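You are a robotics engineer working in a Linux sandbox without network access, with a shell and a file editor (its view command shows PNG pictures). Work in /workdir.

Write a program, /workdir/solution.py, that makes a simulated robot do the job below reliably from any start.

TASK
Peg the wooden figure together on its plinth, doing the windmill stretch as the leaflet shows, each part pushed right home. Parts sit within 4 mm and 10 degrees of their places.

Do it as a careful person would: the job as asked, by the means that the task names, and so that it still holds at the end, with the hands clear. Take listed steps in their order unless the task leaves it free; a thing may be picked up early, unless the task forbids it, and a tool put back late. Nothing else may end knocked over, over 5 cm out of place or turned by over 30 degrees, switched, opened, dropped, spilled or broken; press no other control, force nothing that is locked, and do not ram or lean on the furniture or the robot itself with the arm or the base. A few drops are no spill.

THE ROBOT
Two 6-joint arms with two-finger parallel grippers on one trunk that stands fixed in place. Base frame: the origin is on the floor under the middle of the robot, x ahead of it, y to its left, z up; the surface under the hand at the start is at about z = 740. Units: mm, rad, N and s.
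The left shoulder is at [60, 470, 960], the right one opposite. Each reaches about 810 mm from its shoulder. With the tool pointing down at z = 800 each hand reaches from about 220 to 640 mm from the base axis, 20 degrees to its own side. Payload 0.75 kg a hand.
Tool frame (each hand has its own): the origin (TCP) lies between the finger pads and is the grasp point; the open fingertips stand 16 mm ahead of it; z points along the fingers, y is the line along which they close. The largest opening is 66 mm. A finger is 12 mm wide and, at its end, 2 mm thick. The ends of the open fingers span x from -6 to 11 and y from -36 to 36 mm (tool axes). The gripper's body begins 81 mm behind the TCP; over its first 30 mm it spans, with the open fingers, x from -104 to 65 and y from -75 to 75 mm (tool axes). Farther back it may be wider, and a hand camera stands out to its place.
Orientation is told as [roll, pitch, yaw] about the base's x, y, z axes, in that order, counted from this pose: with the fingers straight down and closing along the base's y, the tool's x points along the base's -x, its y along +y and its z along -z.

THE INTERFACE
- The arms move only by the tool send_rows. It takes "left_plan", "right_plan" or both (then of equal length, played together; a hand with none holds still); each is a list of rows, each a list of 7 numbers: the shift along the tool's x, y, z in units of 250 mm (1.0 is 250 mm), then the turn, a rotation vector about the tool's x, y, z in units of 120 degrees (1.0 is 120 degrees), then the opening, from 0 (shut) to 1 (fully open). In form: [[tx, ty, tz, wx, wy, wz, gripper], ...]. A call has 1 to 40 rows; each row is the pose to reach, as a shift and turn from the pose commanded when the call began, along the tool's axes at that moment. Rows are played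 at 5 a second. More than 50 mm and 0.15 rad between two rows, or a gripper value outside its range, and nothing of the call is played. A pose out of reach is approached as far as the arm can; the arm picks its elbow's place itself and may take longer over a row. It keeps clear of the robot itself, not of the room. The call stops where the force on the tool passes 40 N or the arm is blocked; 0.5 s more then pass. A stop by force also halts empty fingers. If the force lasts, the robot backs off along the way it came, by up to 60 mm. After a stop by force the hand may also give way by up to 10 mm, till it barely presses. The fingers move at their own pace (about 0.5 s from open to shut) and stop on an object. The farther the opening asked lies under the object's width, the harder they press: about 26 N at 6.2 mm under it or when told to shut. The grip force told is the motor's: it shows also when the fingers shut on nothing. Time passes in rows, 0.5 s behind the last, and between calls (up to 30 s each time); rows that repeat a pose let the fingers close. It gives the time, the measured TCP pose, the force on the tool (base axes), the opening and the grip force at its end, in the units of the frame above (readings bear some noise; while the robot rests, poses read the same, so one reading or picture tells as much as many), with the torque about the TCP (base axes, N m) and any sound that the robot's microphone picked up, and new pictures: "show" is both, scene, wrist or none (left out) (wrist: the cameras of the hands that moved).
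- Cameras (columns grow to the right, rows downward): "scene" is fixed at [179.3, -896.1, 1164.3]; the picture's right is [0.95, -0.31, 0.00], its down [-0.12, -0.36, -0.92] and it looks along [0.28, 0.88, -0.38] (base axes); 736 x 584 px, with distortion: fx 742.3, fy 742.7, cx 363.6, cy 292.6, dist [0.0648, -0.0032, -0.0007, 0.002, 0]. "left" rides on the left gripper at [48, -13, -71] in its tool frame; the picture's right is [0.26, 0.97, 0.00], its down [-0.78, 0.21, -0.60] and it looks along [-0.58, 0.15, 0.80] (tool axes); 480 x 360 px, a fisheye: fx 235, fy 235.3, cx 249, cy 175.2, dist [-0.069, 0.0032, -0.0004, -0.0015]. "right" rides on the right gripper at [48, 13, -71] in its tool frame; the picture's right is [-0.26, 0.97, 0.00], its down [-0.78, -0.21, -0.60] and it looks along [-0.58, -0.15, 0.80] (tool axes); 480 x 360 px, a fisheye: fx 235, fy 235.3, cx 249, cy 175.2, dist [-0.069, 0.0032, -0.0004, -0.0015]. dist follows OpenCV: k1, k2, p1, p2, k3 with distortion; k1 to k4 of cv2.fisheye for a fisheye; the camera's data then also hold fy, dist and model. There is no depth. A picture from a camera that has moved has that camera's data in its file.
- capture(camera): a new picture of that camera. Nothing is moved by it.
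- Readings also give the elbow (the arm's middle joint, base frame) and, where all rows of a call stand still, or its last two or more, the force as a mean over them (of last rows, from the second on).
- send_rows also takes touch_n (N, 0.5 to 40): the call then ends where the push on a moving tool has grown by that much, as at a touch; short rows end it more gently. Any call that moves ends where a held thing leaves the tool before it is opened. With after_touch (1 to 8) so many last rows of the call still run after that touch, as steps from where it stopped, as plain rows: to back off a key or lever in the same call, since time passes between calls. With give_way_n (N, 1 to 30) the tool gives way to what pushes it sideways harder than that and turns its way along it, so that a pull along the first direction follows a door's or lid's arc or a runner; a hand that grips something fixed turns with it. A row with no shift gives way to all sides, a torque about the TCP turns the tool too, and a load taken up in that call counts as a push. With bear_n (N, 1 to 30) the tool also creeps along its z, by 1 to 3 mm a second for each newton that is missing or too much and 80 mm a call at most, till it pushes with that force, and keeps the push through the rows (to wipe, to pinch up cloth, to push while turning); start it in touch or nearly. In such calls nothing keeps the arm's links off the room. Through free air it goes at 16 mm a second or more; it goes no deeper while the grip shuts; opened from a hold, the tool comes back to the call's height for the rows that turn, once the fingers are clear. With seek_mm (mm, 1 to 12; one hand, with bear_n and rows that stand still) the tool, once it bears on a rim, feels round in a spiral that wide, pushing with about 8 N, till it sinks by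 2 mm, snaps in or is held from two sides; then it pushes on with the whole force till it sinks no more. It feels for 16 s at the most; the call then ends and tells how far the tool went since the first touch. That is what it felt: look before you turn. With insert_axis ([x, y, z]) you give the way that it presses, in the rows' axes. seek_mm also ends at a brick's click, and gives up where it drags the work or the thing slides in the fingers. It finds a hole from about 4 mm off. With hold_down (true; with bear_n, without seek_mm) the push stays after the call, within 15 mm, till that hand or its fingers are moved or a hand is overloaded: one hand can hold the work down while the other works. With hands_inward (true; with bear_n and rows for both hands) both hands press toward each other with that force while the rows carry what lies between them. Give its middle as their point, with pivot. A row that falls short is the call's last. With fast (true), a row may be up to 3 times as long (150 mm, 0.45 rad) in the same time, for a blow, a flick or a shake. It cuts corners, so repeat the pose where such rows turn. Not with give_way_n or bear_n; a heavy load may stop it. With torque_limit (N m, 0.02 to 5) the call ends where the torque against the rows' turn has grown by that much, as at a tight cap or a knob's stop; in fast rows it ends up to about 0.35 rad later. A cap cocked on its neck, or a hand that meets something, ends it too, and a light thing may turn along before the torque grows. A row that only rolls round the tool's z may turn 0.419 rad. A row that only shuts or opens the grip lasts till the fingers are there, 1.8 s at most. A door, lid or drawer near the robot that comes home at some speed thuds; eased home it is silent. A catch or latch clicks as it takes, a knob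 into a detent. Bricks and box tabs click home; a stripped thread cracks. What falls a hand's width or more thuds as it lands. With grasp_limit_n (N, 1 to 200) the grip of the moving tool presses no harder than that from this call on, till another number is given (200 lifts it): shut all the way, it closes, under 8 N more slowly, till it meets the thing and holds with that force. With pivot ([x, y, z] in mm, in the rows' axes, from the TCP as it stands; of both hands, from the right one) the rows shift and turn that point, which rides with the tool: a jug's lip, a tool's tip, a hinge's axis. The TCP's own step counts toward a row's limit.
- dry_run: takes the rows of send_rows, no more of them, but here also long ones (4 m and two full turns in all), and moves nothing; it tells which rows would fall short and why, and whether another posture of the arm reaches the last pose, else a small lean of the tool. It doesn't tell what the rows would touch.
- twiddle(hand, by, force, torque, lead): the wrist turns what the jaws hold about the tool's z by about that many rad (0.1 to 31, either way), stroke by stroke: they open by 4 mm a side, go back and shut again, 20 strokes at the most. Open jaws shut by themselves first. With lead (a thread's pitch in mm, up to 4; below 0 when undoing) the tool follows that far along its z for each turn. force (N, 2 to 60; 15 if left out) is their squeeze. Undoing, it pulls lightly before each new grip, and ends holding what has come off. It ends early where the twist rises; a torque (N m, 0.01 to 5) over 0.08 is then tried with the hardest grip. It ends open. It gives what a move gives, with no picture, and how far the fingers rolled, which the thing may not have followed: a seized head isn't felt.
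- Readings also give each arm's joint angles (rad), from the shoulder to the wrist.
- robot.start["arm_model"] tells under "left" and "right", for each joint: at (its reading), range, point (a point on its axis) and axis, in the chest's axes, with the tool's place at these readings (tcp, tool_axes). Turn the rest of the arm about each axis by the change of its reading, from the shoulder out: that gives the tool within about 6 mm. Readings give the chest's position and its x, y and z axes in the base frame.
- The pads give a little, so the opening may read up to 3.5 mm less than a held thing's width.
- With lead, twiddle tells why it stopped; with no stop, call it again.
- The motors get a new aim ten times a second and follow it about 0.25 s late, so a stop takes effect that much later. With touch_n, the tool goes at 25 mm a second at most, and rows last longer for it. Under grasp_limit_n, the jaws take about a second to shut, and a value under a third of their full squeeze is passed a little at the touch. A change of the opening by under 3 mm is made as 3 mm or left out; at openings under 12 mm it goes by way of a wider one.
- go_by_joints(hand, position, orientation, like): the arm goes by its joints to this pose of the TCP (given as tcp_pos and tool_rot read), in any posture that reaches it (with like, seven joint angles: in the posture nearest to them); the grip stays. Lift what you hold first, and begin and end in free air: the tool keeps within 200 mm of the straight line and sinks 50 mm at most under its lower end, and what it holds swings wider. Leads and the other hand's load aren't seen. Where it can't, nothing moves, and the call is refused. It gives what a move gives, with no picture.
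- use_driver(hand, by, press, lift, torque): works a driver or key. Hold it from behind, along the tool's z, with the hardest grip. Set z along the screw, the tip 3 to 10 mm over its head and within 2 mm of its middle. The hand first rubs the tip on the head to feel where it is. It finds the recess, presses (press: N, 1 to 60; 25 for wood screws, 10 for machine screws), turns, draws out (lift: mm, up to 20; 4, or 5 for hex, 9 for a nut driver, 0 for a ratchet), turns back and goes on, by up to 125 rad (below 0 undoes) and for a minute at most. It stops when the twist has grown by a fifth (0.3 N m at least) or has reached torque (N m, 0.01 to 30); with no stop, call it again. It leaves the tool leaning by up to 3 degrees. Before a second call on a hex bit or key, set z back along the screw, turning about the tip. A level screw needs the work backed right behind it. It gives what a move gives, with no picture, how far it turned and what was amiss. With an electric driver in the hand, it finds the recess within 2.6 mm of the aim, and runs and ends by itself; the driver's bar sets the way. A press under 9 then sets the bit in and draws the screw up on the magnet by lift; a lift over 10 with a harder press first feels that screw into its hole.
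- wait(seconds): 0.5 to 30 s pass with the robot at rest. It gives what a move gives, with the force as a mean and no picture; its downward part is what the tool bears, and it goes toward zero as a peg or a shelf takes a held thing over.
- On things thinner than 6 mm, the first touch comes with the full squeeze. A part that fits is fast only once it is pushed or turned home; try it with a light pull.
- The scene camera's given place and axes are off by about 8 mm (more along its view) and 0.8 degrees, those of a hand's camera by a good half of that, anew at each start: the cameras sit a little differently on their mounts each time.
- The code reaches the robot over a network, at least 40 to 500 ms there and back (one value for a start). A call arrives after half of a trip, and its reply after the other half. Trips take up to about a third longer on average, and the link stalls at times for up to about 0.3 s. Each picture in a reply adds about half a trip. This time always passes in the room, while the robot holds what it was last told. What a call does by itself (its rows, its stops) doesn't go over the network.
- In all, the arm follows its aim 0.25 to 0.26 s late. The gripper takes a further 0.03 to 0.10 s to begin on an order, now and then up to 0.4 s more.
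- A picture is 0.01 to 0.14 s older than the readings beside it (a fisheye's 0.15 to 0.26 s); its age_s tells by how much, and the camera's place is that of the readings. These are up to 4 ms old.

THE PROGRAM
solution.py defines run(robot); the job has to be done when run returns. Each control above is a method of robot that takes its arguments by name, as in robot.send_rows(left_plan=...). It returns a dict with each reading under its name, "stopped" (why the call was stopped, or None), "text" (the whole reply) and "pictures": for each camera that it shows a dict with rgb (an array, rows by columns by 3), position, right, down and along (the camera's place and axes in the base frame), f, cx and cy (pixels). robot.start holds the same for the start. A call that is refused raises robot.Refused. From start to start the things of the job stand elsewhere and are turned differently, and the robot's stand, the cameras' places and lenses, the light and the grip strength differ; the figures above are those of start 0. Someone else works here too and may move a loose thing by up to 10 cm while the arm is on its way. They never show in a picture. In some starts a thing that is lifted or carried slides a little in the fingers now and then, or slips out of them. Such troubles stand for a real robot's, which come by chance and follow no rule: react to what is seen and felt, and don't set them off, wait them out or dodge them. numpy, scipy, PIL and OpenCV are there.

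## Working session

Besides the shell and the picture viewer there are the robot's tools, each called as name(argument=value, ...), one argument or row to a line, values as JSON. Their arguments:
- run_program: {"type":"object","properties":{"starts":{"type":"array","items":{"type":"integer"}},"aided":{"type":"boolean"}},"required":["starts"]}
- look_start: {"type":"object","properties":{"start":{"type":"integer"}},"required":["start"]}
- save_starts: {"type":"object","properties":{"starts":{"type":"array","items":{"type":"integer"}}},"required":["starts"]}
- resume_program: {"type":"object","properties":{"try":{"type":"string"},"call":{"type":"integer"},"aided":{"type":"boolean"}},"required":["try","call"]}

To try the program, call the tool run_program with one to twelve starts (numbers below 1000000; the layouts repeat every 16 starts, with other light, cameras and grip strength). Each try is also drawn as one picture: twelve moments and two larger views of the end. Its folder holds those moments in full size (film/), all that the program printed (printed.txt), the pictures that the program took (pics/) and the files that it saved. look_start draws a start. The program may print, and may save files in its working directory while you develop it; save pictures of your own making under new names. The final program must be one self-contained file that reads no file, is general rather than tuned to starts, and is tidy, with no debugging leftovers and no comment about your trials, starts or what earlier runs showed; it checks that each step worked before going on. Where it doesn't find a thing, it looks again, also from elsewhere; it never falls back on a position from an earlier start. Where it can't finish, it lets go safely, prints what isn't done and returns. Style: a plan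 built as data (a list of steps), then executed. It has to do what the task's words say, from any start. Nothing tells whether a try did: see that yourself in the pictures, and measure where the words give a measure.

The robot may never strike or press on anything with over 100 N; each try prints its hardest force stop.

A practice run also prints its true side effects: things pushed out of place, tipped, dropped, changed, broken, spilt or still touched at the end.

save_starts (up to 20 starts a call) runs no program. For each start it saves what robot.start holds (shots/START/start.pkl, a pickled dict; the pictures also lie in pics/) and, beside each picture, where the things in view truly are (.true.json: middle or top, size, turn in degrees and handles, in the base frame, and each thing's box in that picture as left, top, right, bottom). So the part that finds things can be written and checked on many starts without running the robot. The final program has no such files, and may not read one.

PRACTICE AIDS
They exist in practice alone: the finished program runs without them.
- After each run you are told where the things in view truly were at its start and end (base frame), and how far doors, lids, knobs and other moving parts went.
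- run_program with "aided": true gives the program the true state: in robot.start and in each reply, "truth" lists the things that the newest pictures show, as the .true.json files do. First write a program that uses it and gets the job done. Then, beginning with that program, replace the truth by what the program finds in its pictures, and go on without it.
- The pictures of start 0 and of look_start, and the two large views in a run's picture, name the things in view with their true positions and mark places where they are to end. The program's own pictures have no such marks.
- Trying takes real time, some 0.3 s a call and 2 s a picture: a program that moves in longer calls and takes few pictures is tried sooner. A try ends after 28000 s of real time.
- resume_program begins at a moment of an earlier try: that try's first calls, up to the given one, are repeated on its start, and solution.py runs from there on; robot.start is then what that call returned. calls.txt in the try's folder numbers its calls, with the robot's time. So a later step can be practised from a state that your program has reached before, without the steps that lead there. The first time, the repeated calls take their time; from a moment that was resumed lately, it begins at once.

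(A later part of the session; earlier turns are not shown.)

```bash
cd /workdir; cat dev/job.py
```

```text
from handle import *

# ---------------------------------------------------------------- the job


class Step:
    """Peg a part of this kind at this place on the plinth, on the parts of these earlier steps."""

    def __init__(self, name, kind, place, *below):
        self.name, self.kind, self.place, self.below = name, kind, place, below


STEPS = [
    Step('left shoe', 'shoe', frame([55, 33, 18])),
    Step('right shoe', 'shoe', frame([55, -33, 18])),
    Step('left shin', 'shin', frame([55, 33, 42]), 'left shoe'),
    Step('right shin', 'shin', frame([55, -33, 42]), 'right shoe'),
    Step('left thigh', 'thigh', frame([55, 33, 108]), 'left shin'),
    Step('right thigh', 'thigh', frame([55, -33, 108]), 'right shin'),
    Step('hip block', 'hip block', frame([55, 0, 178]), 'left thigh', 'right thigh'),
    Step('pegged arm', 'pegged arm', frame([-45, 0, 18])),
    Step('trunk', 'trunk', frame([-45, 0, 152]), 'hip block', 'pegged arm'),
    Step('wristband arm', 'wristband arm', frame([-45, 0, 258]), 'trunk'),
    Step('head', 'head', frame([-45, 0, 152]) @ NECK, 'trunk'),
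]
# The parts by which a leaning figure is best pulled upright.
HANDLES = ['pegged arm', 'hip block', 'thigh', 'shin', 'shoe', 'trunk', 'wristband arm', 'head']
MOST_MOVES, MOST_TROUBLES, MOST_REPEATS = 70, 30, 5


class Job:
    """Works through the steps, one carry at a time, from what the world looks like after each."""

    def __init__(self, world):
        self.world, self.built, self.foreseen, self.troubles, self.finished = world, {}, set(), [], False

    def seat(self, step):
        return self.world.plinth.pose @ step.place

    def resting_on(self, step):
        return [each for each in self.built if step.name in each.below]

    def astray(self):
        """The built steps whose parts are not home."""
        return [step for step, part in self.built.items()
                if part not in self.world.figure() or not is_home(part.kind, part.pose, self.seat(step))]

    def undone(self):
        return [step for step in STEPS if step not in self.built or step in self.astray()]

    def last_step(self, part):
        return [step for step in STEPS if step.kind == part.kind][-1]

    def things_at(self, step, part):
        """What will stand about when this step comes, the part aside."""
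        world, earlier = self.world, [each for each in STEPS[:STEPS.index(step)] if each not in self.built]
        used = [thing for thing in world.loose() if thing.kind != step.kind and thing.kind in [each.kind for each in earlier]]
        return standing(world, part, *used) + [Thing(world.belief, each.kind, self.seat(each)) for each in earlier]

    def put_by(self, part, avoid=()):
        """The cost and legs of setting the part down now where it can be fetched at its turn."""
        world, step = self.world, self.last_step(part)
        return plan_carry(world, part, self.seat(step), standing(world, part), self.things_at(step, part), avoid)

    def early_leg(self, step):
        """A carry that fetches a later part out of a corner that the growing figure would shut off, if there is one."""
        world = self.world
        for part in world.loose():
            last = self.last_step(part)
            if last is not step and part not in self.foreseen:
                self.foreseen.add(part)
                cost, _ = plan_carry(world, part, self.seat(last), self.things_at(last, part))
                if cost > 25:
                    cost_now, legs = self.put_by(part)
                    if cost_now < cost - 3:
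                        return legs[0]
        return None

    def next_leg(self, step):
        """The next carry toward this step: of its own part, or of one that is in the way."""
        world, seat = self.world, self.seat(step)
        parts = world.loose(step.kind)
        if not parts:
            raise Trouble(f'no {step.kind} is to be seen')
        _, legs = min([plan_carry(world, part, seat, standing(world, part)) for part in parts], key=lambda plan: plan[0])
        if legs:
            return legs[0]
        for part in parts:
            fallen = part.pose[2, 2] < 0.8
            leg = plan_righting(world, part, standing(world, part)) if fallen else None
            if leg is not None:
                return leg
            for other in sorted(world.loose(), key=lambda thing: np.linalg.norm(thing.middle - part.middle))[1:6]:
                _, legs = plan_carry(world, part, seat, standing(world, part, other))
                if legs or (fallen and plan_righting(world, part, standing(world, part, other))):
                    avoid = [other.middle, part.middle] + [leg.rest[:3, 3] for leg in legs[:-1]]
                    for leg in self.put_by(other, avoid)[1]:
                        return leg
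        raise Trouble(f'there is no way to carry the {step.kind}')

    def carried_by(self, support, step):
        """Where the part of the step would be if it had swayed with the part that bears it."""
        pose, place = self.built[support].pose, support.place
        height = step.place[2, 3] - place[2, 3]
        return shifted(self.seat(step), (pose - self.seat(support))[:3] @ (0, 0, height, 1))

    def judge(self, views, step, guesses):
        """The pose of the step's part: its seat, unless another fits the views clearly better; None if it is gone."""
        world, part = self.world, self.built[step]
        known, seat = standing(world, part), nearest_spin(part.kind, part.pose, self.seat(step))
        poses, edges = zip(trace_alone(views, part.kind, seat, doubt(0.7, 0.007), known), refit(world, views, part, guesses))
        at_home, elsewhere = Clues(world, views, known).fit(part.kind, np.array(poses)) + edges
        if at_home > max(0.1, elsewhere - 0.3):
            return seat
        near = np.abs(off_seat(part.kind, poses[1], seat)) < (20, 40, 0.35)
        return poses[1] if elsewhere > 0.4 and near.all() else None

    def inspect(self):
        """Looks closely at what is built, and takes back the steps whose parts have come off."""
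        world, views, steps, gone = self.world, [], sorted(self.built, key=STEPS.index), []
        for part in self.built.values():
            part.loosen(doubt(3, 0.03))
        for _ in range(2):
            views += look_at(world, np.mean([part.middle for part in self.built.values()], 0), 300, views)
        for arm in world.arms.values():
            park(world, arm)
        views += world.look('scene')
        tracked = {step: part.pose for step, part in self.built.items()}
        for step in steps:
            self.put_home(step)
        for step in steps:
            swayed = [self.carried_by(each, step) for each in steps if each.name in step.below]
            pose = self.judge(views, step, [tracked[step], *swayed])
            if pose is None:
                gone.append(step)
            else:
                self.built[step].put(world.plinth, pose, doubt(0.7, 0.01))
        for step in reversed(steps):
            above = self.resting_on(step)
            if any(step in gone or each not in self.astray() for each in above):
                self.put_home(step)
            elif step in gone:
                world.things.remove(self.built.pop(step))
        return views

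    def put_home(self, step):
        part = self.built[step]
        part.put(self.world.plinth, nearest_spin(part.kind, part.pose, self.seat(step)), doubt(0.5, 0.007))

    def check(self):
        """Sees whether all parts still stand where they stood, and finds those that do not."""
        world = self.world
        slipped = [step for step, part in self.built.items() if part not in world.things]
        for step in slipped:
            # It may have fallen onto its peg.
            self.built[step] = world.add(step.kind, world.plinth, self.seat(step), doubt(1, 0.01))
        self.built = {step: part for step, part in self.built.items() if part in world.figure()}
        for part in world.loose():
            part.loosen(doubt([0.3, 0.3, 0], [0, 0, 0.01]))
        views = world.look('scene')
        follow_plinth(world)
        for part in [part for part in world.loose() if world.lacks(part)]:
            world.things.remove(part)
        if slipped or self.astray() or any(map(world.lacks, world.figure())) or len(self.built) == len(STEPS):
            views = self.inspect()
        if missing(world):
            take_stock(world, views)

    def mend(self):
        """Brings home the lowest part that stands proud, or else the leaning figure by a part that it holds together well by."""
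        def rank(step):
            proud = off_seat(step.kind, self.built[step].pose, self.seat(step))[0] > 5
            return (0, STEPS.index(step)) if proud else (1, HANDLES.index(step.kind))

        world = self.world
        for step in sorted(self.astray(), key=rank):
            leg = plan_hold(world, self.built[step], standing(world, self.built[step]), HOLDS[step.kind], lambda hold: hold.cost)
            if leg is not None:
                world.failed_grips.append((leg.arm, leg.hold))
                return reseat(world, leg, step.place, not self.resting_on(step))
        raise Trouble('the figure leans and cannot be reached')

    def advance(self, step):
        world = self.world
        leg = self.early_leg(step) or self.next_leg(step)
        world.failed_grips.append((leg.arm, leg.hold))
        take(world, leg)
        if leg.final:
            self.built[step] = leg.part
            peg_on(world, leg.arm, step.place)
        elif leg.rest is None:
            put_away(world, leg.arm)
        else:
            set_down(world, leg.arm, leg.rest)
        world.failed_grips.pop()

    def clear_hands(self):
        for arm in self.world.arms.values():
            self.attempt(lambda: clear_hand(self.world, arm)) or self.attempt(lambda: clear_hand(self.world, arm))

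    def attempt(self, action):
        """Does something, and tells whether it went without trouble."""
        try:
            action()
            return True
        except (Trouble, self.world.robot.Refused, ValueError) as trouble:
            print(f'trouble: {trouble}')
            self.troubles.append((len(self.built), str(trouble)))
            return False

    def hopeless(self):
        return len(self.troubles) > MOST_TROUBLES or any(self.troubles.count(each) > MOST_REPEATS for each in self.troubles)

    def move_on(self):
        self.check()
        self.finished = not self.undone()
        if self.astray():
            self.mend()
        elif self.undone():
            self.advance(self.undone()[0])

    def work(self):
        world = self.world
        while not self.hopeless() and not self.attempt(lambda: survey(world)):
            pass
        for _ in range(MOST_MOVES):
            if self.finished or self.hopeless():
                break
            if not self.attempt(self.move_on):
                self.clear_hands()
        if world.board is not None:
            self.clear_hands()
        for arm in world.arms.values():
            if arm.held is not None:
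                self.attempt(lambda: let_down(world, arm))


def run(robot):
    job = Job(World(robot))
    job.work()
    print('the figure is built' if job.finished else 'not done: ' + ', '.join(step.name for step in job.undone()))
```

```bash
cd /workdir; cat dev/arm.py dev/world.py
```

```text
from belief import *

# ---------------------------------------------------------------- the arms

UPPER_ARM, UPPER_ARM_BEND, FOREARM, HAND_LENGTH = 305.85, 0.196, 300.0, 199.74
FULL_OPENING, EMPTY = 66.0, 3.0
JOINT_SIGNS = {'left': np.array([-1, 1, 1, -1, 1, -1]), 'right': np.ones(6)}
# One posture family, kept off the straight elbow and the straight wrist.
JOINT_LOW, JOINT_HIGH = np.array([[-2.9, -1.3, 0.58, -2.85, 0.25, -2.9], [2.9, 1.15, 2.85, 2.85, 2.05, 2.9]])
# How far friction lets each joint trail its aim.
PLAY = np.array([0.002, 0.018, 0.008, 0.004, 0.003, 0.005])
# How hard each joint pushes, in N mm for each radian that it trails.
STIFFNESS = np.array([130, 250, 300, 38, 85, 10]) * 1000.0
# The weight moment, in N m, above which the shoulder hardly lifts.
LIFT_LIMIT = 11.3


def linkage(q):
    """Tool frame, elbow, wrist and joint axes for joint angles, counted from the shoulder."""
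    q = np.moveaxis(np.asarray(q, float), -1, 0)
    waist = rot_z(q[0])
    elbow = (waist @ rot_y(q[1] + UPPER_ARM_BEND))[..., 2] * UPPER_ARM
    forearm = waist @ rot_y(q[1] + q[2]) @ rot_z(q[3])
    wrist = elbow + forearm[..., 2] * FOREARM
    R = forearm @ rot_y(q[4]) @ rot_z(q[5])
    axes = [waist[..., 2], waist[..., 1], waist[..., 1], forearm[..., 2], forearm[..., 1], R[..., 2]]
    return frame(wrist + R[..., 2] * HAND_LENGTH, R), elbow, wrist, axes


def linkage_angles(tool):
    """The joint angles that give these tool frames, counted from the shoulder; NaN out of reach."""
    x, y, z = np.moveaxis(tool[..., :3, 3] - tool[..., :3, 2] * HAND_LENGTH, -1, 0)
    far = np.sqrt(x * x + y * y + z * z)
    with np.errstate(invalid='ignore'):
        rise = np.arccos((UPPER_ARM ** 2 + far ** 2 - FOREARM ** 2) / (2 * UPPER_ARM * far))
        bend = np.arccos((far ** 2 - UPPER_ARM ** 2 - FOREARM ** 2) / (2 * UPPER_ARM * FOREARM))
    waist, shoulder = np.arctan2(y, x), np.arctan2(np.hypot(x, y), z) - rise - UPPER_ARM_BEND
    elbow = bend + UPPER_ARM_BEND
    M = np.swapaxes(rot_z(waist) @ rot_y(shoulder + elbow), -1, -2) @ tool[..., :3, :3]
    return np.stack([waist, shoulder, elbow, np.arctan2(M[..., 1, 2], M[..., 0, 2]),
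                     np.arccos(np.clip(M[..., 2, 2], -1, 1)), np.arctan2(M[..., 2, 1], -M[..., 2, 0])], -1)


def joint_slopes(q):
    """How each joint nudges the tool."""
    tool, elbow, wrist, axes = linkage(q)
    points = np.array([np.zeros(3), np.zeros(3), elbow, elbow, wrist, wrist])
    return np.c_[np.cross(axes, tool[:3, 3] - points), axes].T


def joint_margin(q):
    """How far the joints stay inside their range; negative outside it or out of reach."""
    return np.nan_to_num(np.minimum(q - JOINT_LOW, JOINT_HIGH - q), nan=-9).min(-1)


def overload(q, kind):
    """By how much the arm's weight, with such a part in the hand, passes what the shoulder lifts."""
    mass, slope = MASSES.get(kind, 0.05), q[..., 1] + q[..., 2]
    hand = np.sin(slope) * np.cos(q[..., 4]) + np.cos(slope) * np.sin(q[..., 4]) * np.cos(q[..., 3])
    moment = ((2.275 + mass) * UPPER_ARM * np.sin(q[..., 1] + UPPER_ARM_BEND) + (1.416 + mass) * FOREARM * np.sin(slope)
              + (0.428 + mass) * HAND_LENGTH * hand)
    return np.maximum(0, 9.81e-3 * moment - LIFT_LIMIT)


def stride(a, b):
    """The way from one frame to another, in millimetres of shift and radians of turn."""
    step = gap(b, a)
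    return np.linalg.norm(step[:3]), np.linalg.norm(step[3:])


def subdivided(path, mm, rad):
    """The joint path after its first point, in steps of at most this much shift and turn of the tool."""
    steps = []
    for a, b in zip(path[:-1], path[1:]):
        tools = linkage(np.linspace(a, b, 7))[0]
        shift, angle = 6 * np.max([stride(*pair) for pair in zip(tools[:-1], tools[1:])], 0)
        count = int(np.ceil(max(shift / mm, angle / rad, np.abs(b - a).max() / (1.5 * rad), 1e-6)))
        steps.extend(np.linspace(a, b, count + 1)[1:])
    return np.array(steps)


def balls_in(x, y, z, radius):
    """Balls that fill a box."""
    spans = [np.linspace(a + radius, b - radius, int(np.ceil((b - a - 2 * radius) / (1.3 * radius))) + 1)
             for a, b in (x, y, z)]
    centres = np.stack(np.meshgrid(*spans), -1).reshape(-1, 3)
    return np.c_[centres, np.full(len(centres), 1.15 * radius)]


def thinned(points, spacing):
    return points[np.unique(np.rint(points / spacing), axis=0, return_index=True)[1]]


PALM = np.concatenate([balls_in((-24, 26), (-76, 76), (-100, -74), 13), balls_in((24, 64), (-24, 24), (-90, -68), 11),
                       balls_in((-104, 20), (-24, 24), (-137, -89), 24), balls_in((-32, 32), (-32, 32), (-225, -120), 32)])
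FINGER = thinned(SHAPES['finger +'].points, 7)


def hand_balls(opening):
    finger = np.c_[FINGER + (0, opening / 2, 0), np.zeros(len(FINGER))]
    return np.concatenate([PALM, finger, finger * (1, -1, 1, 1)])


class Arm:
    """An arm with what is known of its errors: joint zeros, the shoulder's shift and lean, and a local rest."""

    LASTING = np.array([0.02, 0.02, 0.02, 0.045, 0.045, 0.045, 6, 6, 6, 0.008, 0.008])
    LOCAL = doubt(0.8, 0.002)

    def __init__(self, belief, hand, start):
        self.belief, self.hand = belief, hand
        self.side = 1 if hand == 'left' else -1
        self.shoulder = start['chest position'] + np.array(start['arm_model'][hand]['point'][1])
        self.errors, self.slack = np.zeros(17), np.zeros(6)
        self.slots = belief.enrol(self, np.r_[self.LASTING, self.LOCAL])
        self.fingers = [Thing(belief, kind, np.eye(4), carrier=self) for kind in ('finger +', 'finger -')]
        self.q, self.parked, self.opening_asked = None, None, FULL_OPENING
        # The part in the fingers, and what it still stands on.
        self.held = self.taken_from = None
        self.read(start)
        told = shifted(linkage(self.q)[0], self.shoulder)
        self.camera = Thing(belief, 'camera', inverse(told) @ told_pose(start['pictures'][hand]), doubt(3, 0.007), self)

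    def read(self, reply):
        """Takes in the readings; the finer position reading makes up for the rounding of the joint angles."""
        q = np.delete(reply[self.hand + '_joint angles'], 2) * JOINT_SIGNS[self.hand]
        miss = reply[self.hand + '_tcp_pos'] - self.shoulder - linkage(q)[0][:3, 3]
        J = joint_slopes(q)[:3]
        q = q + J.T @ np.linalg.solve(J @ J.T + 150 ** 2 * np.eye(3), miss)
        if self.q is not None:
            shift, angle = stride(linkage(self.q)[0], linkage(q)[0])
            share = np.exp(-(shift + 200 * angle) / 150)
            self.errors[11:] *= share
            self.belief.fade(slice(self.slots.stop - 6, self.slots.stop), share,
                             self.LOCAL * np.sqrt(1.02 - share ** 2))
        self.q, self.opening = q, reply[self.hand + '_gripper_width']
        self.force = np.array(reply.get(self.hand + '_mean force', reply[self.hand + '_wrist_force']))
        for finger, side in zip(self.fingers, (1, -1)):
            finger.place = frame([0, side * self.opening / 2, 0])
        self.correct(0)

    def correct(self, step):
        self.errors += step
        self.base = frame(self.shoulder + self.errors[6:9], turn([*self.errors[9:11], 0]))
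        self.pose = self.pose_at(self.q)

    def jacobian(self):
        J = np.zeros((6, len(self.belief.covariance)))
        whole = lever(self.pose[:3, 3] - self.base[:3, 3])
        J[:, self.slots] = np.c_[joint_slopes(self.q + self.errors[:6]), whole[:, :5], np.eye(6)]
        return J

    def pose_at(self, q):
        return nudged(self.base @ linkage(q + self.errors[:6])[0], self.errors[11:])

    def joints_for(self, tool):
        return linkage_angles(inverse(self.base) @ nudged(tool, -self.errors[11:])) - self.errors[:6]

    def joints_near(self, tool, shoulder, stiffness=15):
        """The posture with this shoulder angle that comes nearest to a tool frame, above all at the held part's hole."""
        at = np.zeros(3) if self.held is None else carry(self.held.place, mouth_of(self.held.kind))
        q = np.r_[self.q[0], shoulder, self.q[2:]]
        for _ in range(4):
            pose = self.pose_at(q)
            weights = doubt(1, stiffness)[:, None] * lever(tool[:3, :3] @ at)
            J = weights @ joint_slopes(q + self.errors[:6]) * (1, 0, 1, 1, 1, 1)
            q = q + np.linalg.solve(J.T @ J + 10 ** 2 * np.eye(6), J.T @ weights @ gap(tool, pose))
        return q

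    def balls(self, q, opening):
        """Centres and radii of balls that cover the hand and the links, for each posture."""
        _, elbow, wrist, _ = linkage(q + self.errors[:6])
        t = np.linspace(0, 1, 8)[:, None]
        links = np.concatenate([wrist[:, None] * (1 - t) + elbow[:, None] * t, elbow[:, None] * t], 1)
        hand = hand_balls(opening)
        return (np.concatenate([carry(self.base, links), carry(self.pose_at(q), hand[:, :3])], 1),
                np.r_[np.full(16, 42.0), hand[:, 3]])

    def aims(self, path):
        """The aims that lead the joints along a path in spite of their play, the present aim first."""
        at, aims = self.q, [self.q + self.slack]
        for q in path:
            moves = np.abs(q - at) > 0.0006
            self.slack = np.where(moves, PLAY * np.sign(q - at), self.slack)
            at = np.where(moves, q, at)
            aims.append(at + self.slack)
        return np.array(aims)

    def strain(self, force):
        """How far the joints' aims must lead for the tool to push with this force."""
        return joint_slopes(self.q)[:3].T @ force / STIFFNESS

    def rows(self, start, aims):
        steps = inverse(linkage(start)[0]) @ linkage(aims)[0]
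        return [[*(step[:3, 3] / 250), *(turn_of(step) / np.radians(120)), self.opening_asked / FULL_OPENING]
                for step in steps]
from arm import *

# ---------------------------------------------------------------- the robot and what it sees


class Trouble(Exception):
    """A step did not work as planned."""


class World:
    """The robot, its cameras and the kit, kept up to date from every reply and picture."""

    def __init__(self, robot):
        self.robot, self.belief, self.rng = robot, Belief(), np.random.default_rng(0)
        self.arms = {hand: Arm(self.belief, hand, robot.start) for hand in ('left', 'right')}
        self.cameras = {hand: arm.camera for hand, arm in self.arms.items()}
        self.cameras['scene'] = Thing(self.belief, 'camera', told_pose(robot.start['pictures']['scene']), doubt(8, 0.012))
        self.greens, self.things, self.traces, self.failed_grips = {}, [], [], []
        self.board = self.plinth = None

    def other(self, arm):
        return self.arms['left' if arm.hand == 'right' else 'right']

    def add(self, kind, carrier, pose, deviations):
        place = pose if carrier is None else inverse(carrier.pose) @ pose
        self.things.append(Thing(self.belief, kind, place, deviations, carrier))
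        return self.things[-1]

    def loose(self, kind=None):
        """The parts that lie about, neither held nor built in."""
        return [thing for thing in self.things[2:] if thing.carrier is self.board and kind in (None, thing.kind)]

    def figure(self):
        """The parts that are built in."""
        return [thing for thing in self.things if thing.carrier is self.plinth]

    def view(self, name, picture=None, masked=True):
        """A picture of that camera, with the robot taken out of it."""
        if picture is None:
            picture = self.robot.capture(camera=name)['pictures'][name]
        view = View(picture, self.cameras[name], self.greens.get(name))
        for arm in self.arms.values():
            if arm.hand != name:
                centres, radii = arm.balls(arm.q[None], arm.opening)
                view.mask_balls(np.c_[centres[0], radii + 4][radii > 0])
            for finger in arm.fingers if masked else ():
                loft = finger.shape.lofts[0]
                for low, high in zip(loft.levels[:-1], loft.levels[1:]):
                    points = finger.shape.points[np.abs(finger.shape.points[:, 2] - (low + high) / 2) <= (high - low) / 2]
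                    view.mask(carry(finger.pose, points), 2)
        return view

    def coarse_guess(self, view):
        """The errors with which the board's green and the plinth's black mat best fill their places in the view."""
        things, eye, covariance = (self.board, self.plinth), view.pose[:3, 3], self.belief.covariance
        link = np.concatenate([self.belief.link(view, thing) for thing in things])
        variances, ways = np.linalg.eigh(link @ covariance @ link.T)
        ways, deviations = ways[:, variances > 1e-7], np.sqrt(variances[variances > 1e-7])
        rows, columns = (7 * index for index in np.nonzero(view.clear[::7, ::7]))
        rays, chance = view.rays(np.c_[columns, rows]).astype(np.float32), view.chance[:, rows, columns]
        # What is dark or coloured may stand before the board; the white table does not.
        as_board, as_mat = 1.2 * chance[GREEN] - 0.8 * chance[WHITE] - 0.2, 0.6 * chance[BLACK] - chance[GREEN] - 0.3

        def covered(index, draws, height, middle, half):
            pose, steps = things[index].pose, (draws * deviations @ ways.T)[:, 6 * index:6 * index + 6]
            back = inverse(frame(pose[:3, 3] + steps[:, :3], Rotation.from_rotvec(steps[:, 3:]).as_matrix() @ pose[:3, :3]))
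            start, way = carry(back, eye).astype(np.float32)[..., None], back[:, :3, :3].astype(np.float32) @ rays.T
            spots = start[:, :2] + way[:, :2] * (height - start[:, 2:]) / np.minimum(way[:, 2:], -1e-3)
            return (np.abs(spots[:, 0] - middle[0]) < half[0]) & (np.abs(spots[:, 1] - middle[1]) < half[1])

        draws = np.zeros((1, len(deviations)))
        for size in (1.1, 0.6, 0.4, 0.25, 0.15, 0.1, 0.06, 0.03):
            more = np.repeat(draws, 400 // len(draws), 0)
            draws = np.concatenate([draws, more + size * self.rng.normal(size=more.shape)])
            green = covered(0, draws, 0, BOARD_MIDDLE, BOARD_HALF) & ~covered(1, draws, 8, (0, 0), (97, 77))
            fits = green @ as_board + covered(1, draws, 18, (0, 0), (85, 65)) @ as_mat - np.square(draws).sum(1)
            draws = draws[np.argsort(-fits)[:10]]
        return covariance @ link.T @ ways @ (draws[0] / deviations)

    def absorb(self, views):
        """Corrects the belief by the views; one in which the plinth may lie far off is first fitted by colours."""
        link = self.belief.link(views[0], self.plinth)[:3]
        scatter = np.sqrt(np.trace(link @ self.belief.covariance @ link.T)) / np.linalg.norm(self.plinth.middle - views[0].pose[:3, 3])
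        reach, guess = (10, self.coarse_guess(views[0])) if scatter * views[0].focal[0] > 8 else (24, 0)
        self.traces = self.belief.absorb(views, self.things, self.things, reach, guess)
        return views

    def look(self, *names, enough=0.35):
        """Takes and absorbs views; where a hand finds less than enough of the plinth's edges, its arm is doubted."""
        self.board.loosen(doubt([0.05, 0.05, 0], [0, 0, 1e-4]))
        views = self.absorb([self.view(name) for name in names])
        share, count = self.seen(self.plinth, views[0])
        if names[0] in self.arms and share < enough and count > 50:
            arm = self.arms[names[0]]
            self.reconsider(views, arm.slots, np.r_[arm.LASTING / 3, arm.LOCAL * 2])
        return views

    def reconsider(self, views, slots, deviations):
        """Doubts these errors anew, if the views last absorbed then fit clearly better; tells whether they do."""
        matches = sum(trace.matches() for trace in self.traces)
        self.belief.retract()
        covariance = self.belief.covariance.copy()
        self.belief.fade(slots, 1, deviations)
        self.absorb(views)
        if sum(trace.matches() for trace in self.traces) > 1.15 * matches + 15:
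            return True
        self.belief.retract()
        self.belief.covariance = covariance
        self.absorb(views)
        return False

    def seen(self, thing, view=None):
        """The share of the thing's edges that the last look, or this view of it, found, and how many were in sight."""
        traces = [trace for trace in self.traces if trace.thing is thing and view in (None, trace.view)]
        count = sum(len(trace.points) for trace in traces)
        return sum(trace.matches() for trace in traces) / max(count, 1), count

    def lacks(self, thing):
        """Whether the last look should have shown the thing, and did not."""
        share, count = self.seen(thing)
        return share < 0.15 and count > 25

    def find_fingers(self, arm):
        """Learns how the hand's camera sits on its mount from where it sees the fingers."""
        view = self.view(arm.hand, masked=False)
        self.belief.absorb([view], arm.fingers, arm.fingers)

    def send(self, arm, rows, **options):
        reply = self.robot.send_rows(**{arm.hand + '_plan': rows}, **options)
        for each in self.arms.values():
            each.read(reply)
        return reply

    def follow(self, arm, aims):
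        """Sends the joint aims after the first, which is the present one."""
        for first in range(0, len(aims) - 1, 40):
            stopped = self.send(arm, arm.rows(aims[first], aims[first + 1:first + 41]))['stopped']
            if stopped:
                arm.slack = np.zeros(6)
                raise Trouble(f'the {arm.hand} arm stopped: {stopped}')
            if arm.held is not None and arm.opening < EMPTY:
                raise Trouble(f'the {arm.held.kind} has left the fingers')

    def move(self, arm, path, pace=30, rest=1, corners=False):
        """Leads the arm along a joint path at this many millimetres a row."""
        aims = arm.aims(subdivided(np.array([arm.q, *np.repeat(path, 1 + corners, 0)]), pace, pace / 250))
        self.follow(arm, np.concatenate([aims[:1], subdivided(aims, 45, 0.135), np.repeat(aims[-1:], rest, 0)]))

    def line(self, arm, goal):
        """The joint path that takes the tool straight to the goal."""
        step = gap(goal, arm.pose)
        count = int(max(np.linalg.norm(step[:3]) / 10, np.linalg.norm(step[3:]) / 0.05)) + 1
        path = arm.joints_for(np.array([nudged(arm.pose, step * (i + 1) / count) for i in range(count)]))
        if joint_margin(path).min() < -0.13 or np.abs(np.diff([arm.q, *path], axis=0)).max() > 0.7:
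            raise Trouble(f'the {arm.hand} arm cannot reach that far')
        return path

    def glide(self, arm, goal, pace=12):
        self.move(arm, self.line(arm, goal), pace)

    def inch(self, arm, goal, askew=np.inf, stiffness=15):
        """A short glide without the shoulder, whose friction is too coarse for it; gives by how far each joint trails its aim.

        Where that would leave the tool more than askew radians off, the shoulder has to take part.
        """
        q = arm.joints_near(goal, arm.q[1], stiffness)
        if stride(arm.pose_at(q), goal)[1] > askew:
            self.glide(arm, goal, 3)
            return arm.slack
        aims = arm.aims(subdivided(np.array([arm.q, q]), 2, 0.015))
        aims[1:, 1], arm.slack[1] = arm.q[1], 0
        self.follow(arm, np.concatenate([aims, aims[-1:]]))
        return aims[-1] - arm.q

    def set_fingers(self, arm, opening, **options):
        arm.opening_asked = float(np.clip(opening, 0, FULL_OPENING))
        return self.send(arm, arm.rows(arm.q, np.array([arm.q] * 2)), **options)
```

```bash
cd /workdir; cat dev/room.py dev/belief.py dev/harness.py
```

```text
from world import *

# ---------------------------------------------------------------- keeping clear

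ROOMY, CRUISE, STAND_FRONT = 22, 170, 190
SKINS = {kind: thinned(shape.points, 7) for kind, shape in SHAPES.items() if kind != 'board'}


def surroundings(world, points, slim):
    """Distance from the table, the leaflets behind the board, the things beside it and the robot's stand."""
    x, y, z = np.moveaxis(carry(inverse(world.board.pose), points), -1, 0)
    over_board = (np.abs(x - BOARD_MIDDLE[0]) < BOARD_HALF[0] + 3) & (np.abs(y - BOARD_MIDDLE[1]) < BOARD_HALF[1] + 3)
    ground = np.where(over_board, z, z + BOARD_THICKNESS)
    leaflets = 0.87 * (215 + 60 * slim + 0.55 * z - x)
    beside = np.maximum(y + 345 + 60 * slim, z - 45)
    stand = np.maximum(points[..., 0] - STAND_FRONT, points[..., 2] - 840)
    return np.minimum(np.minimum(ground, leaflets), np.minimum(beside, stand))


def room_from(things, points, radii):
    """The least distance of each set of balls from these things."""
    room = np.full(points.shape[:-1], ROOMY + 5.0)
    for thing in things:
        local = carry(inverse(thing.pose), points)
        near = np.maximum(thing.shape.low - local, local - thing.shape.high).max(-1) - radii < ROOMY + 5
        if near.any():
            room[near] = np.minimum(room[near], thing.shape.distance(local[near]) - np.broadcast_to(radii, near.shape)[near])
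    return room.min(-1)


def room_for(world, things, points, radii):
    return np.minimum((surroundings(world, points, radii == 0) - radii).min(-1), room_from(things, points, radii))


def standing(world, *but):
    """The things that no hand holds."""
    return [thing for thing in world.things if thing not in but and not isinstance(thing.carrier, Arm)]


def room_between(points, radii, others, other_radii):
    big, other_big = radii > 0, other_radii > 0
    others = np.concatenate([others[other_big], thinned(others[~other_big], 25)])
    other_radii = np.r_[other_radii[other_big], np.full(len(others) - other_big.sum(), 14)]
    keep = big | (np.arange(len(radii)) % 4 == 0)
    far = cdist(points[:, keep].reshape(-1, 3), others) - other_radii
    return (far.min(1).reshape(len(points), -1) - radii[keep]).min(1)


def with_load(arm, q, opening, load):
    points, radii = arm.balls(q, opening)
    if load is not None:
        kind, grip = load
        points = np.concatenate([points, carry(arm.pose_at(q) @ grip, SKINS[kind])], 1)
        radii = np.r_[radii, np.zeros(len(SKINS[kind]))]
    return points, radii


def load_of(arm):
    return None if arm.held is None else (arm.held.kind, arm.held.place)


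def room_of(world, arm, q):
    """The room that the arm and its load have in each posture, the other arm standing as it does."""
    other = world.other(arm)
    points, radii = with_load(arm, q, arm.opening, load_of(arm))
    others, other_radii = with_load(other, other.q[None], other.opening, load_of(other))
    return np.minimum(room_for(world, standing(world), points, radii), room_between(points, radii, others[0], other_radii) - 15)


# ---------------------------------------------------------------- routes

JOINT_REACH = np.array([600, 600, 450, 200, 230, 110])


def way_length(a, b):
    return np.linalg.norm((b - a) * JOINT_REACH, axis=-1)


def route(world, arm, goal):
    """Corners of a clear joint path to the goal: high if it can be, tight only near its ends, and easy on the shoulder."""
    start, rng, kind = arm.q, world.rng, arm.held and arm.held.kind
    at_start, at_goal = room_of(world, arm, np.array([start, goal]))

    def is_clear(a, b):
        q = np.linspace(a, b, int(way_length(a, b) / 14) + 2)
        needed = np.minimum(at_start + 0.15 * way_length(q, start), at_goal + 0.15 * way_length(q, goal)) - 3
        needed = np.minimum(needed, ROOMY)
        return all((room_of(world, arm, q[i::3]) >= needed[i::3]).all() for i in range(min(3, len(q))))

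    def ways_out(q):
        tool = arm.pose_at(q)
        shifts = [np.array([0, 0, up]) - back * tool[:3, 2] for back in (0, 50, 110) for up in (0, 50, 110, 190)]
        return [way for way in arm.joints_for(shifted(tool, np.array(shifts[1:]))) if joint_margin(way) > -0.05]

    def lowness(q):
        return np.maximum(0, world.board.pose[2, 3] + CRUISE + 60 * bool(arm.held) - arm.pose_at(q)[..., 2, 3]) / 20

    def tucked(q):
        """Postures near q, with the same shoulder angle, in which the shoulder can lift."""
        near = np.clip(q + rng.normal(size=(600, 6)) * (0.05, 0, 0.25, 0.7, 0.5, 0.1), JOINT_LOW, JOINT_HIGH)
        near = near[np.argsort(way_length(near, q) + 4000 * overload(near, kind))[:150]]
        return near[room_of(world, arm, near) > ROOMY][:15]

    def toil(a, b):
        return 20000 * np.max([overload(q, kind) for q in (a + 0 * b, (a + b) / 2, b + 0 * a)], 0) * ((a - b)[..., 1] > 0.01)

    nodes = [start, goal, *ways_out(start), *ways_out(goal)]
    for end in (start, goal):
        if overload(end, kind) > 0:
            nodes.extend(tucked(end))
    checked = {}
    for extra in (0, 20, 40, 80, 120):
        centres = np.linspace(start, goal, 5)[rng.integers(5, size=extra * 2)] - (0, 0.35, 0, 0, 0, 0)
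        fresh = np.clip(centres + rng.normal(size=centres.shape) * (0.3, 0.35, 0.4, 0.4, 0.4, 0.4), JOINT_LOW, JOINT_HIGH)
        if extra:
            nodes.extend(fresh[room_of(world, arm, fresh) > ROOMY][:extra])
        points = np.array(nodes)
        low = (lowness(points)[:, None] + lowness(points) + 2 * lowness((points[:, None] + points) / 2)) / 4
        lengths = way_length(points[:, None], points) * (1 + low) + toil(points[:, None], points) + 60
        for _ in range(120):
            for pair, clear in checked.items():
                if not clear:
                    lengths[pair] = lengths[pair[::-1]] = np.inf
            far, before = dijkstra(lengths.T, indices=1, return_predecessors=True)
            if np.isinf(far[0]):
                break
            order = [0]
            while order[-1] != 1:
                order.append(before[order[-1]])
            for pair in zip(order[:-1], order[1:]):
                if pair not in checked:
                    checked[pair] = is_clear(*points[list(pair)])
                if not checked[pair]:
                    break
            else:
                return points[order[1:]]
    raise Trouble(f'there is no clear way for the {arm.hand} arm')


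def travel(world, arm, goal):
    world.move(arm, route(world, arm, goal), 26 if arm.held else 36, rest=2, corners=True)
from kit import *

# ---------------------------------------------------------------- what is known, and how well


def doubt(mm, rad):
    return np.r_[np.broadcast_to(mm, 3), np.broadcast_to(rad, 3)].astype(float)


class Belief:
    """One joint Gaussian over the errors of the arms, the cameras and the things."""

    def __init__(self):
        self.covariance, self.members, self.before = np.zeros((0, 0)), [], None

    def enrol(self, member, deviations):
        start = len(self.covariance)
        self.covariance = np.pad(self.covariance, (0, len(deviations)))
        self.members.append(member)
        slots = slice(start, len(self.covariance))
        self.fade(slots, 0, deviations)
        return slots

    def fade(self, slots, share, deviations):
        """Keeps a share of what is known of these errors, and adds new ones."""
        self.covariance[slots] *= share
        self.covariance[:, slots] *= share
        self.covariance[slots, slots] += np.diag(np.square(deviations) + 1e-10)

    def link(self, view, thing):
        """How the errors nudge a thing against the camera of a view."""
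        return thing.jacobian() - lever(thing.pose[:3, 3] - view.pose[:3, 3]) @ view.camera.jacobian()

    def correct(self, step, views=()):
        for member in self.members:
            member.correct(step[member.slots])
        for view in views:
            view.pose = view.camera.pose

    def absorb(self, views, things, blockers, reach=24, guess=0):
        """Fits everything to the edges that the views show of the things, from a guess at the errors; gives the last traces."""
        prior, moved = np.linalg.inv(self.covariance), np.zeros(len(self.covariance)) + guess
        self.before = self.covariance, moved
        self.correct(moved, views)
        pairs = [(view, thing, self.link(view, thing)) for view in views for thing in things if view.covers(thing)]
        traces, information = [], prior
        for round_number in range(8):
            traces = [Trace(view, thing, blockers, link @ self.covariance @ link.T, reach) for view, thing, link in pairs]
            for sharpness in (0.8, 0.5, 0.35, 0.25):
                information, gradient = prior.copy(), prior @ moved
                for trace, (_, _, link) in zip(traces, pairs):
                    weight, pull = trace.evidence(sharpness)
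                    information += link.T @ weight @ link
                    gradient += link.T @ pull
                step = -np.linalg.solve(information, gradient)
                moved += step
                self.correct(step, views)
            widest = max([trace.reach for trace in traces], default=0)
            if widest <= 3 and round_number:
                break
            reach = max(3, int(widest * 0.62))
        covariance = np.linalg.inv(information)
        self.covariance = (covariance + covariance.T) / 2
        return traces

    def retract(self):
        """Takes back what was absorbed last."""
        self.covariance, moved = self.before
        self.correct(-moved)


class Thing:
    """A frame, with or without a shape, at an uncertain place on its carrier (the room if None)."""

    def __init__(self, belief, kind, place, deviations=None, carrier=None):
        self.belief, self.kind, self.shape = belief, kind, SHAPES.get(kind)
        self.place, self.carrier = place, carrier
        self.slots = None if deviations is None else belief.enrol(self, deviations)

    @property
    def pose(self):
        return self.place if self.carrier is None else self.carrier.pose @ self.place

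    def put(self, carrier, pose, deviations):
        """Forgets what was known: the thing is about at this pose, and rides on this carrier from now on."""
        self.carrier, self.place = carrier, inverse(carrier.pose) @ pose
        self.belief.fade(self.slots, 0, deviations)

    def loosen(self, deviations):
        self.belief.fade(self.slots, 1, deviations)

    def correct(self, step):
        self.place = nudged(self.place, step)

    def jacobian(self):
        outer, J = np.eye(4), np.zeros((6, len(self.belief.covariance)))
        if self.carrier is not None:
            outer = self.carrier.pose
            J = lever(outer[:3, :3] @ self.place[:3, 3]) @ self.carrier.jacobian()
        if self.slots is not None:
            J[:, self.slots] = np.kron(np.eye(2), outer[:3, :3])
        return J

    def hides(self, points, eye):
        back = inverse(self.pose)
        return self.shape.hides(carry(back, points), carry(back, eye))

    def distance(self, points):
        return self.shape.distance(carry(inverse(self.pose), points))

    @property
    def middle(self):
        return carry(self.pose, self.shape.centre)
"""Development only: runs the built program with logging."""
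import pickle, time, os, sys, traceback, numpy as np, cv2
import built as B
from built import *
KIND={'toy shoe':'shoe','figure shin':'shin','figure thigh':'thigh','hip block':'hip block','pegged arm':'pegged arm','figure trunk':'trunk','wristband arm':'wristband arm','figure head':'head','weighted plinth':'plinth'}
np.set_printoptions(precision=1,suppress=True,linewidth=200)
class Tap:
    def __init__(s,robot):
        s._r=robot; s.start=robot.start; s.Refused=robot.Refused; s.log=[('start',{},robot.start)]; s.last=robot.start; s.f=open('notes.txt','w'); s.goal=None; s.truth=robot.start.get('truth',[]); s.time=0; s.views=[]; s.world=None
    def __getattr__(s,name):
        def call(**k):
            r=getattr(s._r,name)(**k); s.log.append((name,k,r)); s.last=r; s.time=r.get('time',s.time)
            if r.get('truth'): s.truth=r['truth']
            if r.get('stopped'): s.say('   STOP',r['stopped'])
            if name=='send_rows':
                x=[l for l in r['text'].split('\n') if l and not l.startswith(('left','right','chest','time','stop'))]
                if x: s.say('   TEXT',x)
            return r
        return call
    def say(s,*a): print('[%d]'%(len(s.log)-1),*a,file=s.f,flush=True)
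    def save(s):
        for _,_,r in s.log:
            for p in r.get('pictures',{}).values():
                p['rgb']=None
        pickle.dump(s.views,open('views.pkl','wb'))
        pickle.dump(s.log,open('log.pkl','wb'))
def truth_pose(t):
    k=KIND[t['name']]; R=rot_z(np.radians(t['yaw']+90))
    p=np.array(t['centre'])-R@(SHAPES[k].centre if k!='trunk' else [38,0,0]); p[2]=t['foot_top_z'][0]
    return frame(p,R)
def overlay(view,traces,s=2):
    im=cv2.resize(view.rgb,None,fx=s,fy=s,interpolation=cv2.INTER_CUBIC)
    edge=cv2.resize(view.clear,None,fx=s,fy=s,interpolation=cv2.INTER_NEAREST); im[cv2.morphologyEx(edge,cv2.MORPH_GRADIENT,np.ones((2,2)))>0]=(0,160,160)
    for t in traces:
        if t.view is not view or not len(t.points): continue
        ok=(np.abs(t.misses())<t.leeway)&(t.worth>.2)
        for u,g in zip(np.rint((view.project(carry(t.thing.pose,t.points))+.5)*s-.5).astype(int),ok):
            cv2.rectangle(im,(int(u[0]),int(u[1])),(int(u[0])+1,int(u[1])+1),(0,255,0) if g else (255,0,255),-1)
    return im
def rel(pose,seat):
    T=inverse(seat)@pose
    return np.r_[T[:3,3],np.degrees([T[0,2],T[1,2],np.arctan2(T[1,0],T[0,0])])]
def true_of(tap,part):
    c=[t for t in tap.truth if KIND.get(t['name'])==part.kind]
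    if not c: return ''
    t=min(c,key=lambda t:np.linalg.norm(t['centre']-part.middle)); return 'true %s yaw%d tilt%d foot%d'%(np.array(t['centre']).astype(int),t['yaw']+90,t['tilt'],t['foot_top_z'][0])
def wrap(owner,name,before=None,after=None):
    old=getattr(owner,name)
    def new(*a,**k):
        if before: before(*a,**k)
        r=old(*a,**k)
        if after: after(r,*a,**k)
        return r
    setattr(owner,name,new)
def instrument(tap):
    os.makedirs('ov',exist_ok=True); S=dict(part=None,goal=None,press=False)
    def state(): 
        p=S['part']
        if p is None: return ''
        s='%s mid%s'%(p.kind,p.middle)
        if S['goal']: s+=' rel%s'%rel(p.pose,S['goal']())
        elif not isinstance(p.carrier,Arm): s+=' tilt%.1f'%np.degrees(np.arccos(min(1,p.pose[2,2])))
        if isinstance(p.carrier,Arm): s+=' grip%s'%(gap(p.place,S['grip'])*[1,1,1,57,57,57])
        return s
    def absorbed(tr,self,views,*a,**k):
        if self is not tap.world.belief or S.get('quiet'): return
        for i,v in enumerate(views):
            if tap.world: tap.views.append(dict(call=len(tap.log)-1,camera=[n for n,c in tap.world.cameras.items() if c is v.camera][0],picture={k:(x if k!='rgb' else cv2.imencode('.png',v.rgb)[1].tobytes()) for k,x in v.picture.items()},pose=v.pose,clear=np.packbits(v.clear),green=v.green,things=[(t.kind,t.pose) for t in tap.world.things]))
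            cv2.imwrite('ov/%03d_%d.jpg'%(len(tap.log)-1,i),overlay(v,tr,2 if v.fisheye else 1)[...,::-1],[cv2.IMWRITE_JPEG_QUALITY,85])
        m=' '.join('%d/%d'%(t.matches(),len(t.points)) for t in tr if t.thing is S['part'])
        bad=' '.join('%s:%d/%d'%(t.thing.kind[:6],t.matches(),len(t.points)) for t in tr if t.thing is not S['part'] and len(t.points)>30 and t.matches()<.3*len(t.points))
        tap.say('   look',m,state(),true_of(tap,S['part']) if S['part'] else '','BAD '+bad if bad else '')
    wrap(Belief,'absorb',after=absorbed)
    wrap(View,'__init__',after=lambda r,v,p,*a:setattr(v,'picture',p))
    wrap(World,'__init__',after=lambda r,w,*a:setattr(tap,'world',w))
    def taking(w,leg,*a):
        part=leg.part
        S.update(part=part,goal=None,grip=inverse(leg.spin@leg.hold.tool))
        tap.say('== take',part.kind,leg.arm.hand,'tilt',leg.hold.tilt,'flip'*leg.hold.flip,'at',leg.hold.at,'t=%d'%tap.time,'->','seat' if leg.final else 'any' if leg.rest is None else leg.rest[:3,3])
    wrap(B,'grasp',taking,lambda r,w,leg,*a:tap.say('   holds',leg.arm.opening,'grip',[x[2][leg.arm.hand+'_grip_force'] for x in tap.log[-3:] if x[0]=='send_rows']))
    wrap(B,'bring_over',lambda w,arm,goal,*a:(S.update(goal=goal),tap.say(' - bring')))
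    wrap(B,'lower',lambda w,arm,*a,**k:S.update(free=arm.force),lambda r,w,arm,pose,h:tap.say('   LOWER',h,'-> %.1f'%r,mouth_from(arm.held,pose)[:2],'F',arm.force-S['free'],state()))
    wrap(World,'inch',lambda w,arm,goal,*a:S.update(q=arm.q),lambda r,w,arm,goal,*a:tap.say('   inch',gap(arm.pose,goal)*[1,1,1,57,57,57],'dq',(arm.q-S['q'])*1000,'ov%.1f'%overload(arm.q,arm.held and arm.held.kind)))
    wrap(B,'push_home',after=lambda r,*a:tap.say('   PUSH',r))
    wrap(B,'put_away',lambda *a:tap.say('PUT AWAY'))
    wrap(Job,'judge',after=lambda r,j,v,s,g:(r is None or not is_home(s.kind,r,j.seat(s))) and tap.say('   judge',s.name,None if r is None else rel(r,j.seat(s))))
    wrap(B,'let_go',lambda *a:tap.say(' - let go'),lambda r,w,*a:tap.say('   plinth',rel(w.plinth.pose,w.board.pose),true_of(tap,w.plinth)))
    wrap(B,'find_part',after=lambda r,w,views,kind,*a:tap.say('   find',kind,'%.2f'%r[0],len(views),'views',carry(r[1],SHAPES[kind].centre),'tilt %.0f'%np.degrees(np.arccos(min(1,r[1][2,2]))),true_of(tap,Thing(None,kind,r[1]))))
    wrap(World,'reconsider',lambda w,v,*a:S.update(was=inverse(w.plinth.pose)@v[0].pose,quiet=True),lambda r,w,v,s,d:(S.update(quiet=False),r and tap.say('   RECONSIDER',len(d),gap(inverse(w.plinth.pose)@v[0].pose,S['was'])*[1,1,1,57,57,57],'%.2f %d'%w.seen(w.plinth),state())))
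    wrap(B,'refit',after=lambda r,*a:tap.say('   REFIT %.2f'%r[1]))
    wrap(Job,'inspect',lambda j:tap.say('INSPECT'),lambda r,j:[tap.say('   built',s.name,rel(p.pose,j.seat(s))[:5],true_of(tap,p)) for s,p in j.built.items() if np.abs(rel(p.pose,j.seat(s))[:5]).max()>1.5])
    wrap(B,'reseat',lambda *a:tap.say('RESEAT'))
    wrap(B,'watch_neck',after=lambda r,w,arm:tap.say('   neck',rel(arm.held.pose,r)[:5],'sway',(inverse(w.plinth.pose)@r-STEPS[-1].place)[:3,3]))
    wrap(Trouble,'__init__',lambda e,m:tap.say('TROUBLE',m))
    B.print=lambda *a:(tap.say(traceback.format_exc()) if sys.exc_info()[0] not in (None,Trouble) else 0, 'trouble' in a[0] or print(*a))
    wrap(Job,'check',lambda *a:S.update(part=None,goal=None))
    wrap(B,'plan_carry',lambda *a:S.update(t=time.process_time()),lambda r,w,part,*a:(r[0]>25 or time.process_time()-S['t']>5) and tap.say('   plan',part.kind,'%.0f'%r[0],len(r[1]),'legs','%.0fs'%(time.process_time()-S['t'])))
    return S
def named():
    N={('shape',k):v for k,v in SHAPES.items()}
    N.update({('step',i):s for i,s in enumerate(STEPS)})
    return N
def checkpoint(tap,job):
    N={id(v):k for k,v in named().items()}; N[id(tap)]=('tap',)
    job.world.traces=[]
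    with open('ck_%03d.pkl'%(len(tap.log)-1+tap.first),'wb') as f:
        p=pickle.Pickler(f); p.persistent_id=lambda o:N.get(id(o)); p.dump(job)
def restore(tap,path):
    N=named(); N['tap',]=tap
    u=pickle.Unpickler(open(path,'rb')); u.persistent_load=lambda k:N[k]; job=u.load(); tap.world=job.world
    return job
def run_logged(robot):
    tap=Tap(robot); instrument(tap); tap.first=0
    wrap(Job,'check',lambda job,*a:checkpoint(tap,job))
    try:
        if os.path.exists('/workdir/dev/raw.py'): exec(open('/workdir/dev/raw.py').read(),dict(vars(B),tap=tap))
        elif robot.start.get('time',1)>0 and os.path.exists('/workdir/dev/resume.txt'):
            path=open('/workdir/dev/resume.txt').read().strip(); n=int(path[-7:-4]); tap.log+=[('skip',{},{})]*n
            job=restore(tap,path); hook='/workdir/dev/hook.py'
            if os.path.exists(hook): exec(open(hook).read(),dict(vars(B),**dict(B=B,os=os,true_of=true_of,rel=rel,job=job,world=job.world,tap=tap)))
            else: B.survey=lambda w:0; job.work(); print([s.name for s in job.undone()])
        elif os.path.exists('/workdir/dev/hook.py'):
            world=World(tap); job=Job(world); survey(world); exec(open('/workdir/dev/hook.py').read(),dict(vars(B),**dict(B=B,os=os,true_of=true_of,rel=rel,job=job,world=world,tap=tap)))
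        else: B.run(tap)
    except Exception: tap.say(traceback.format_exc()); print('FAILED')
    finally: tap.save()
```

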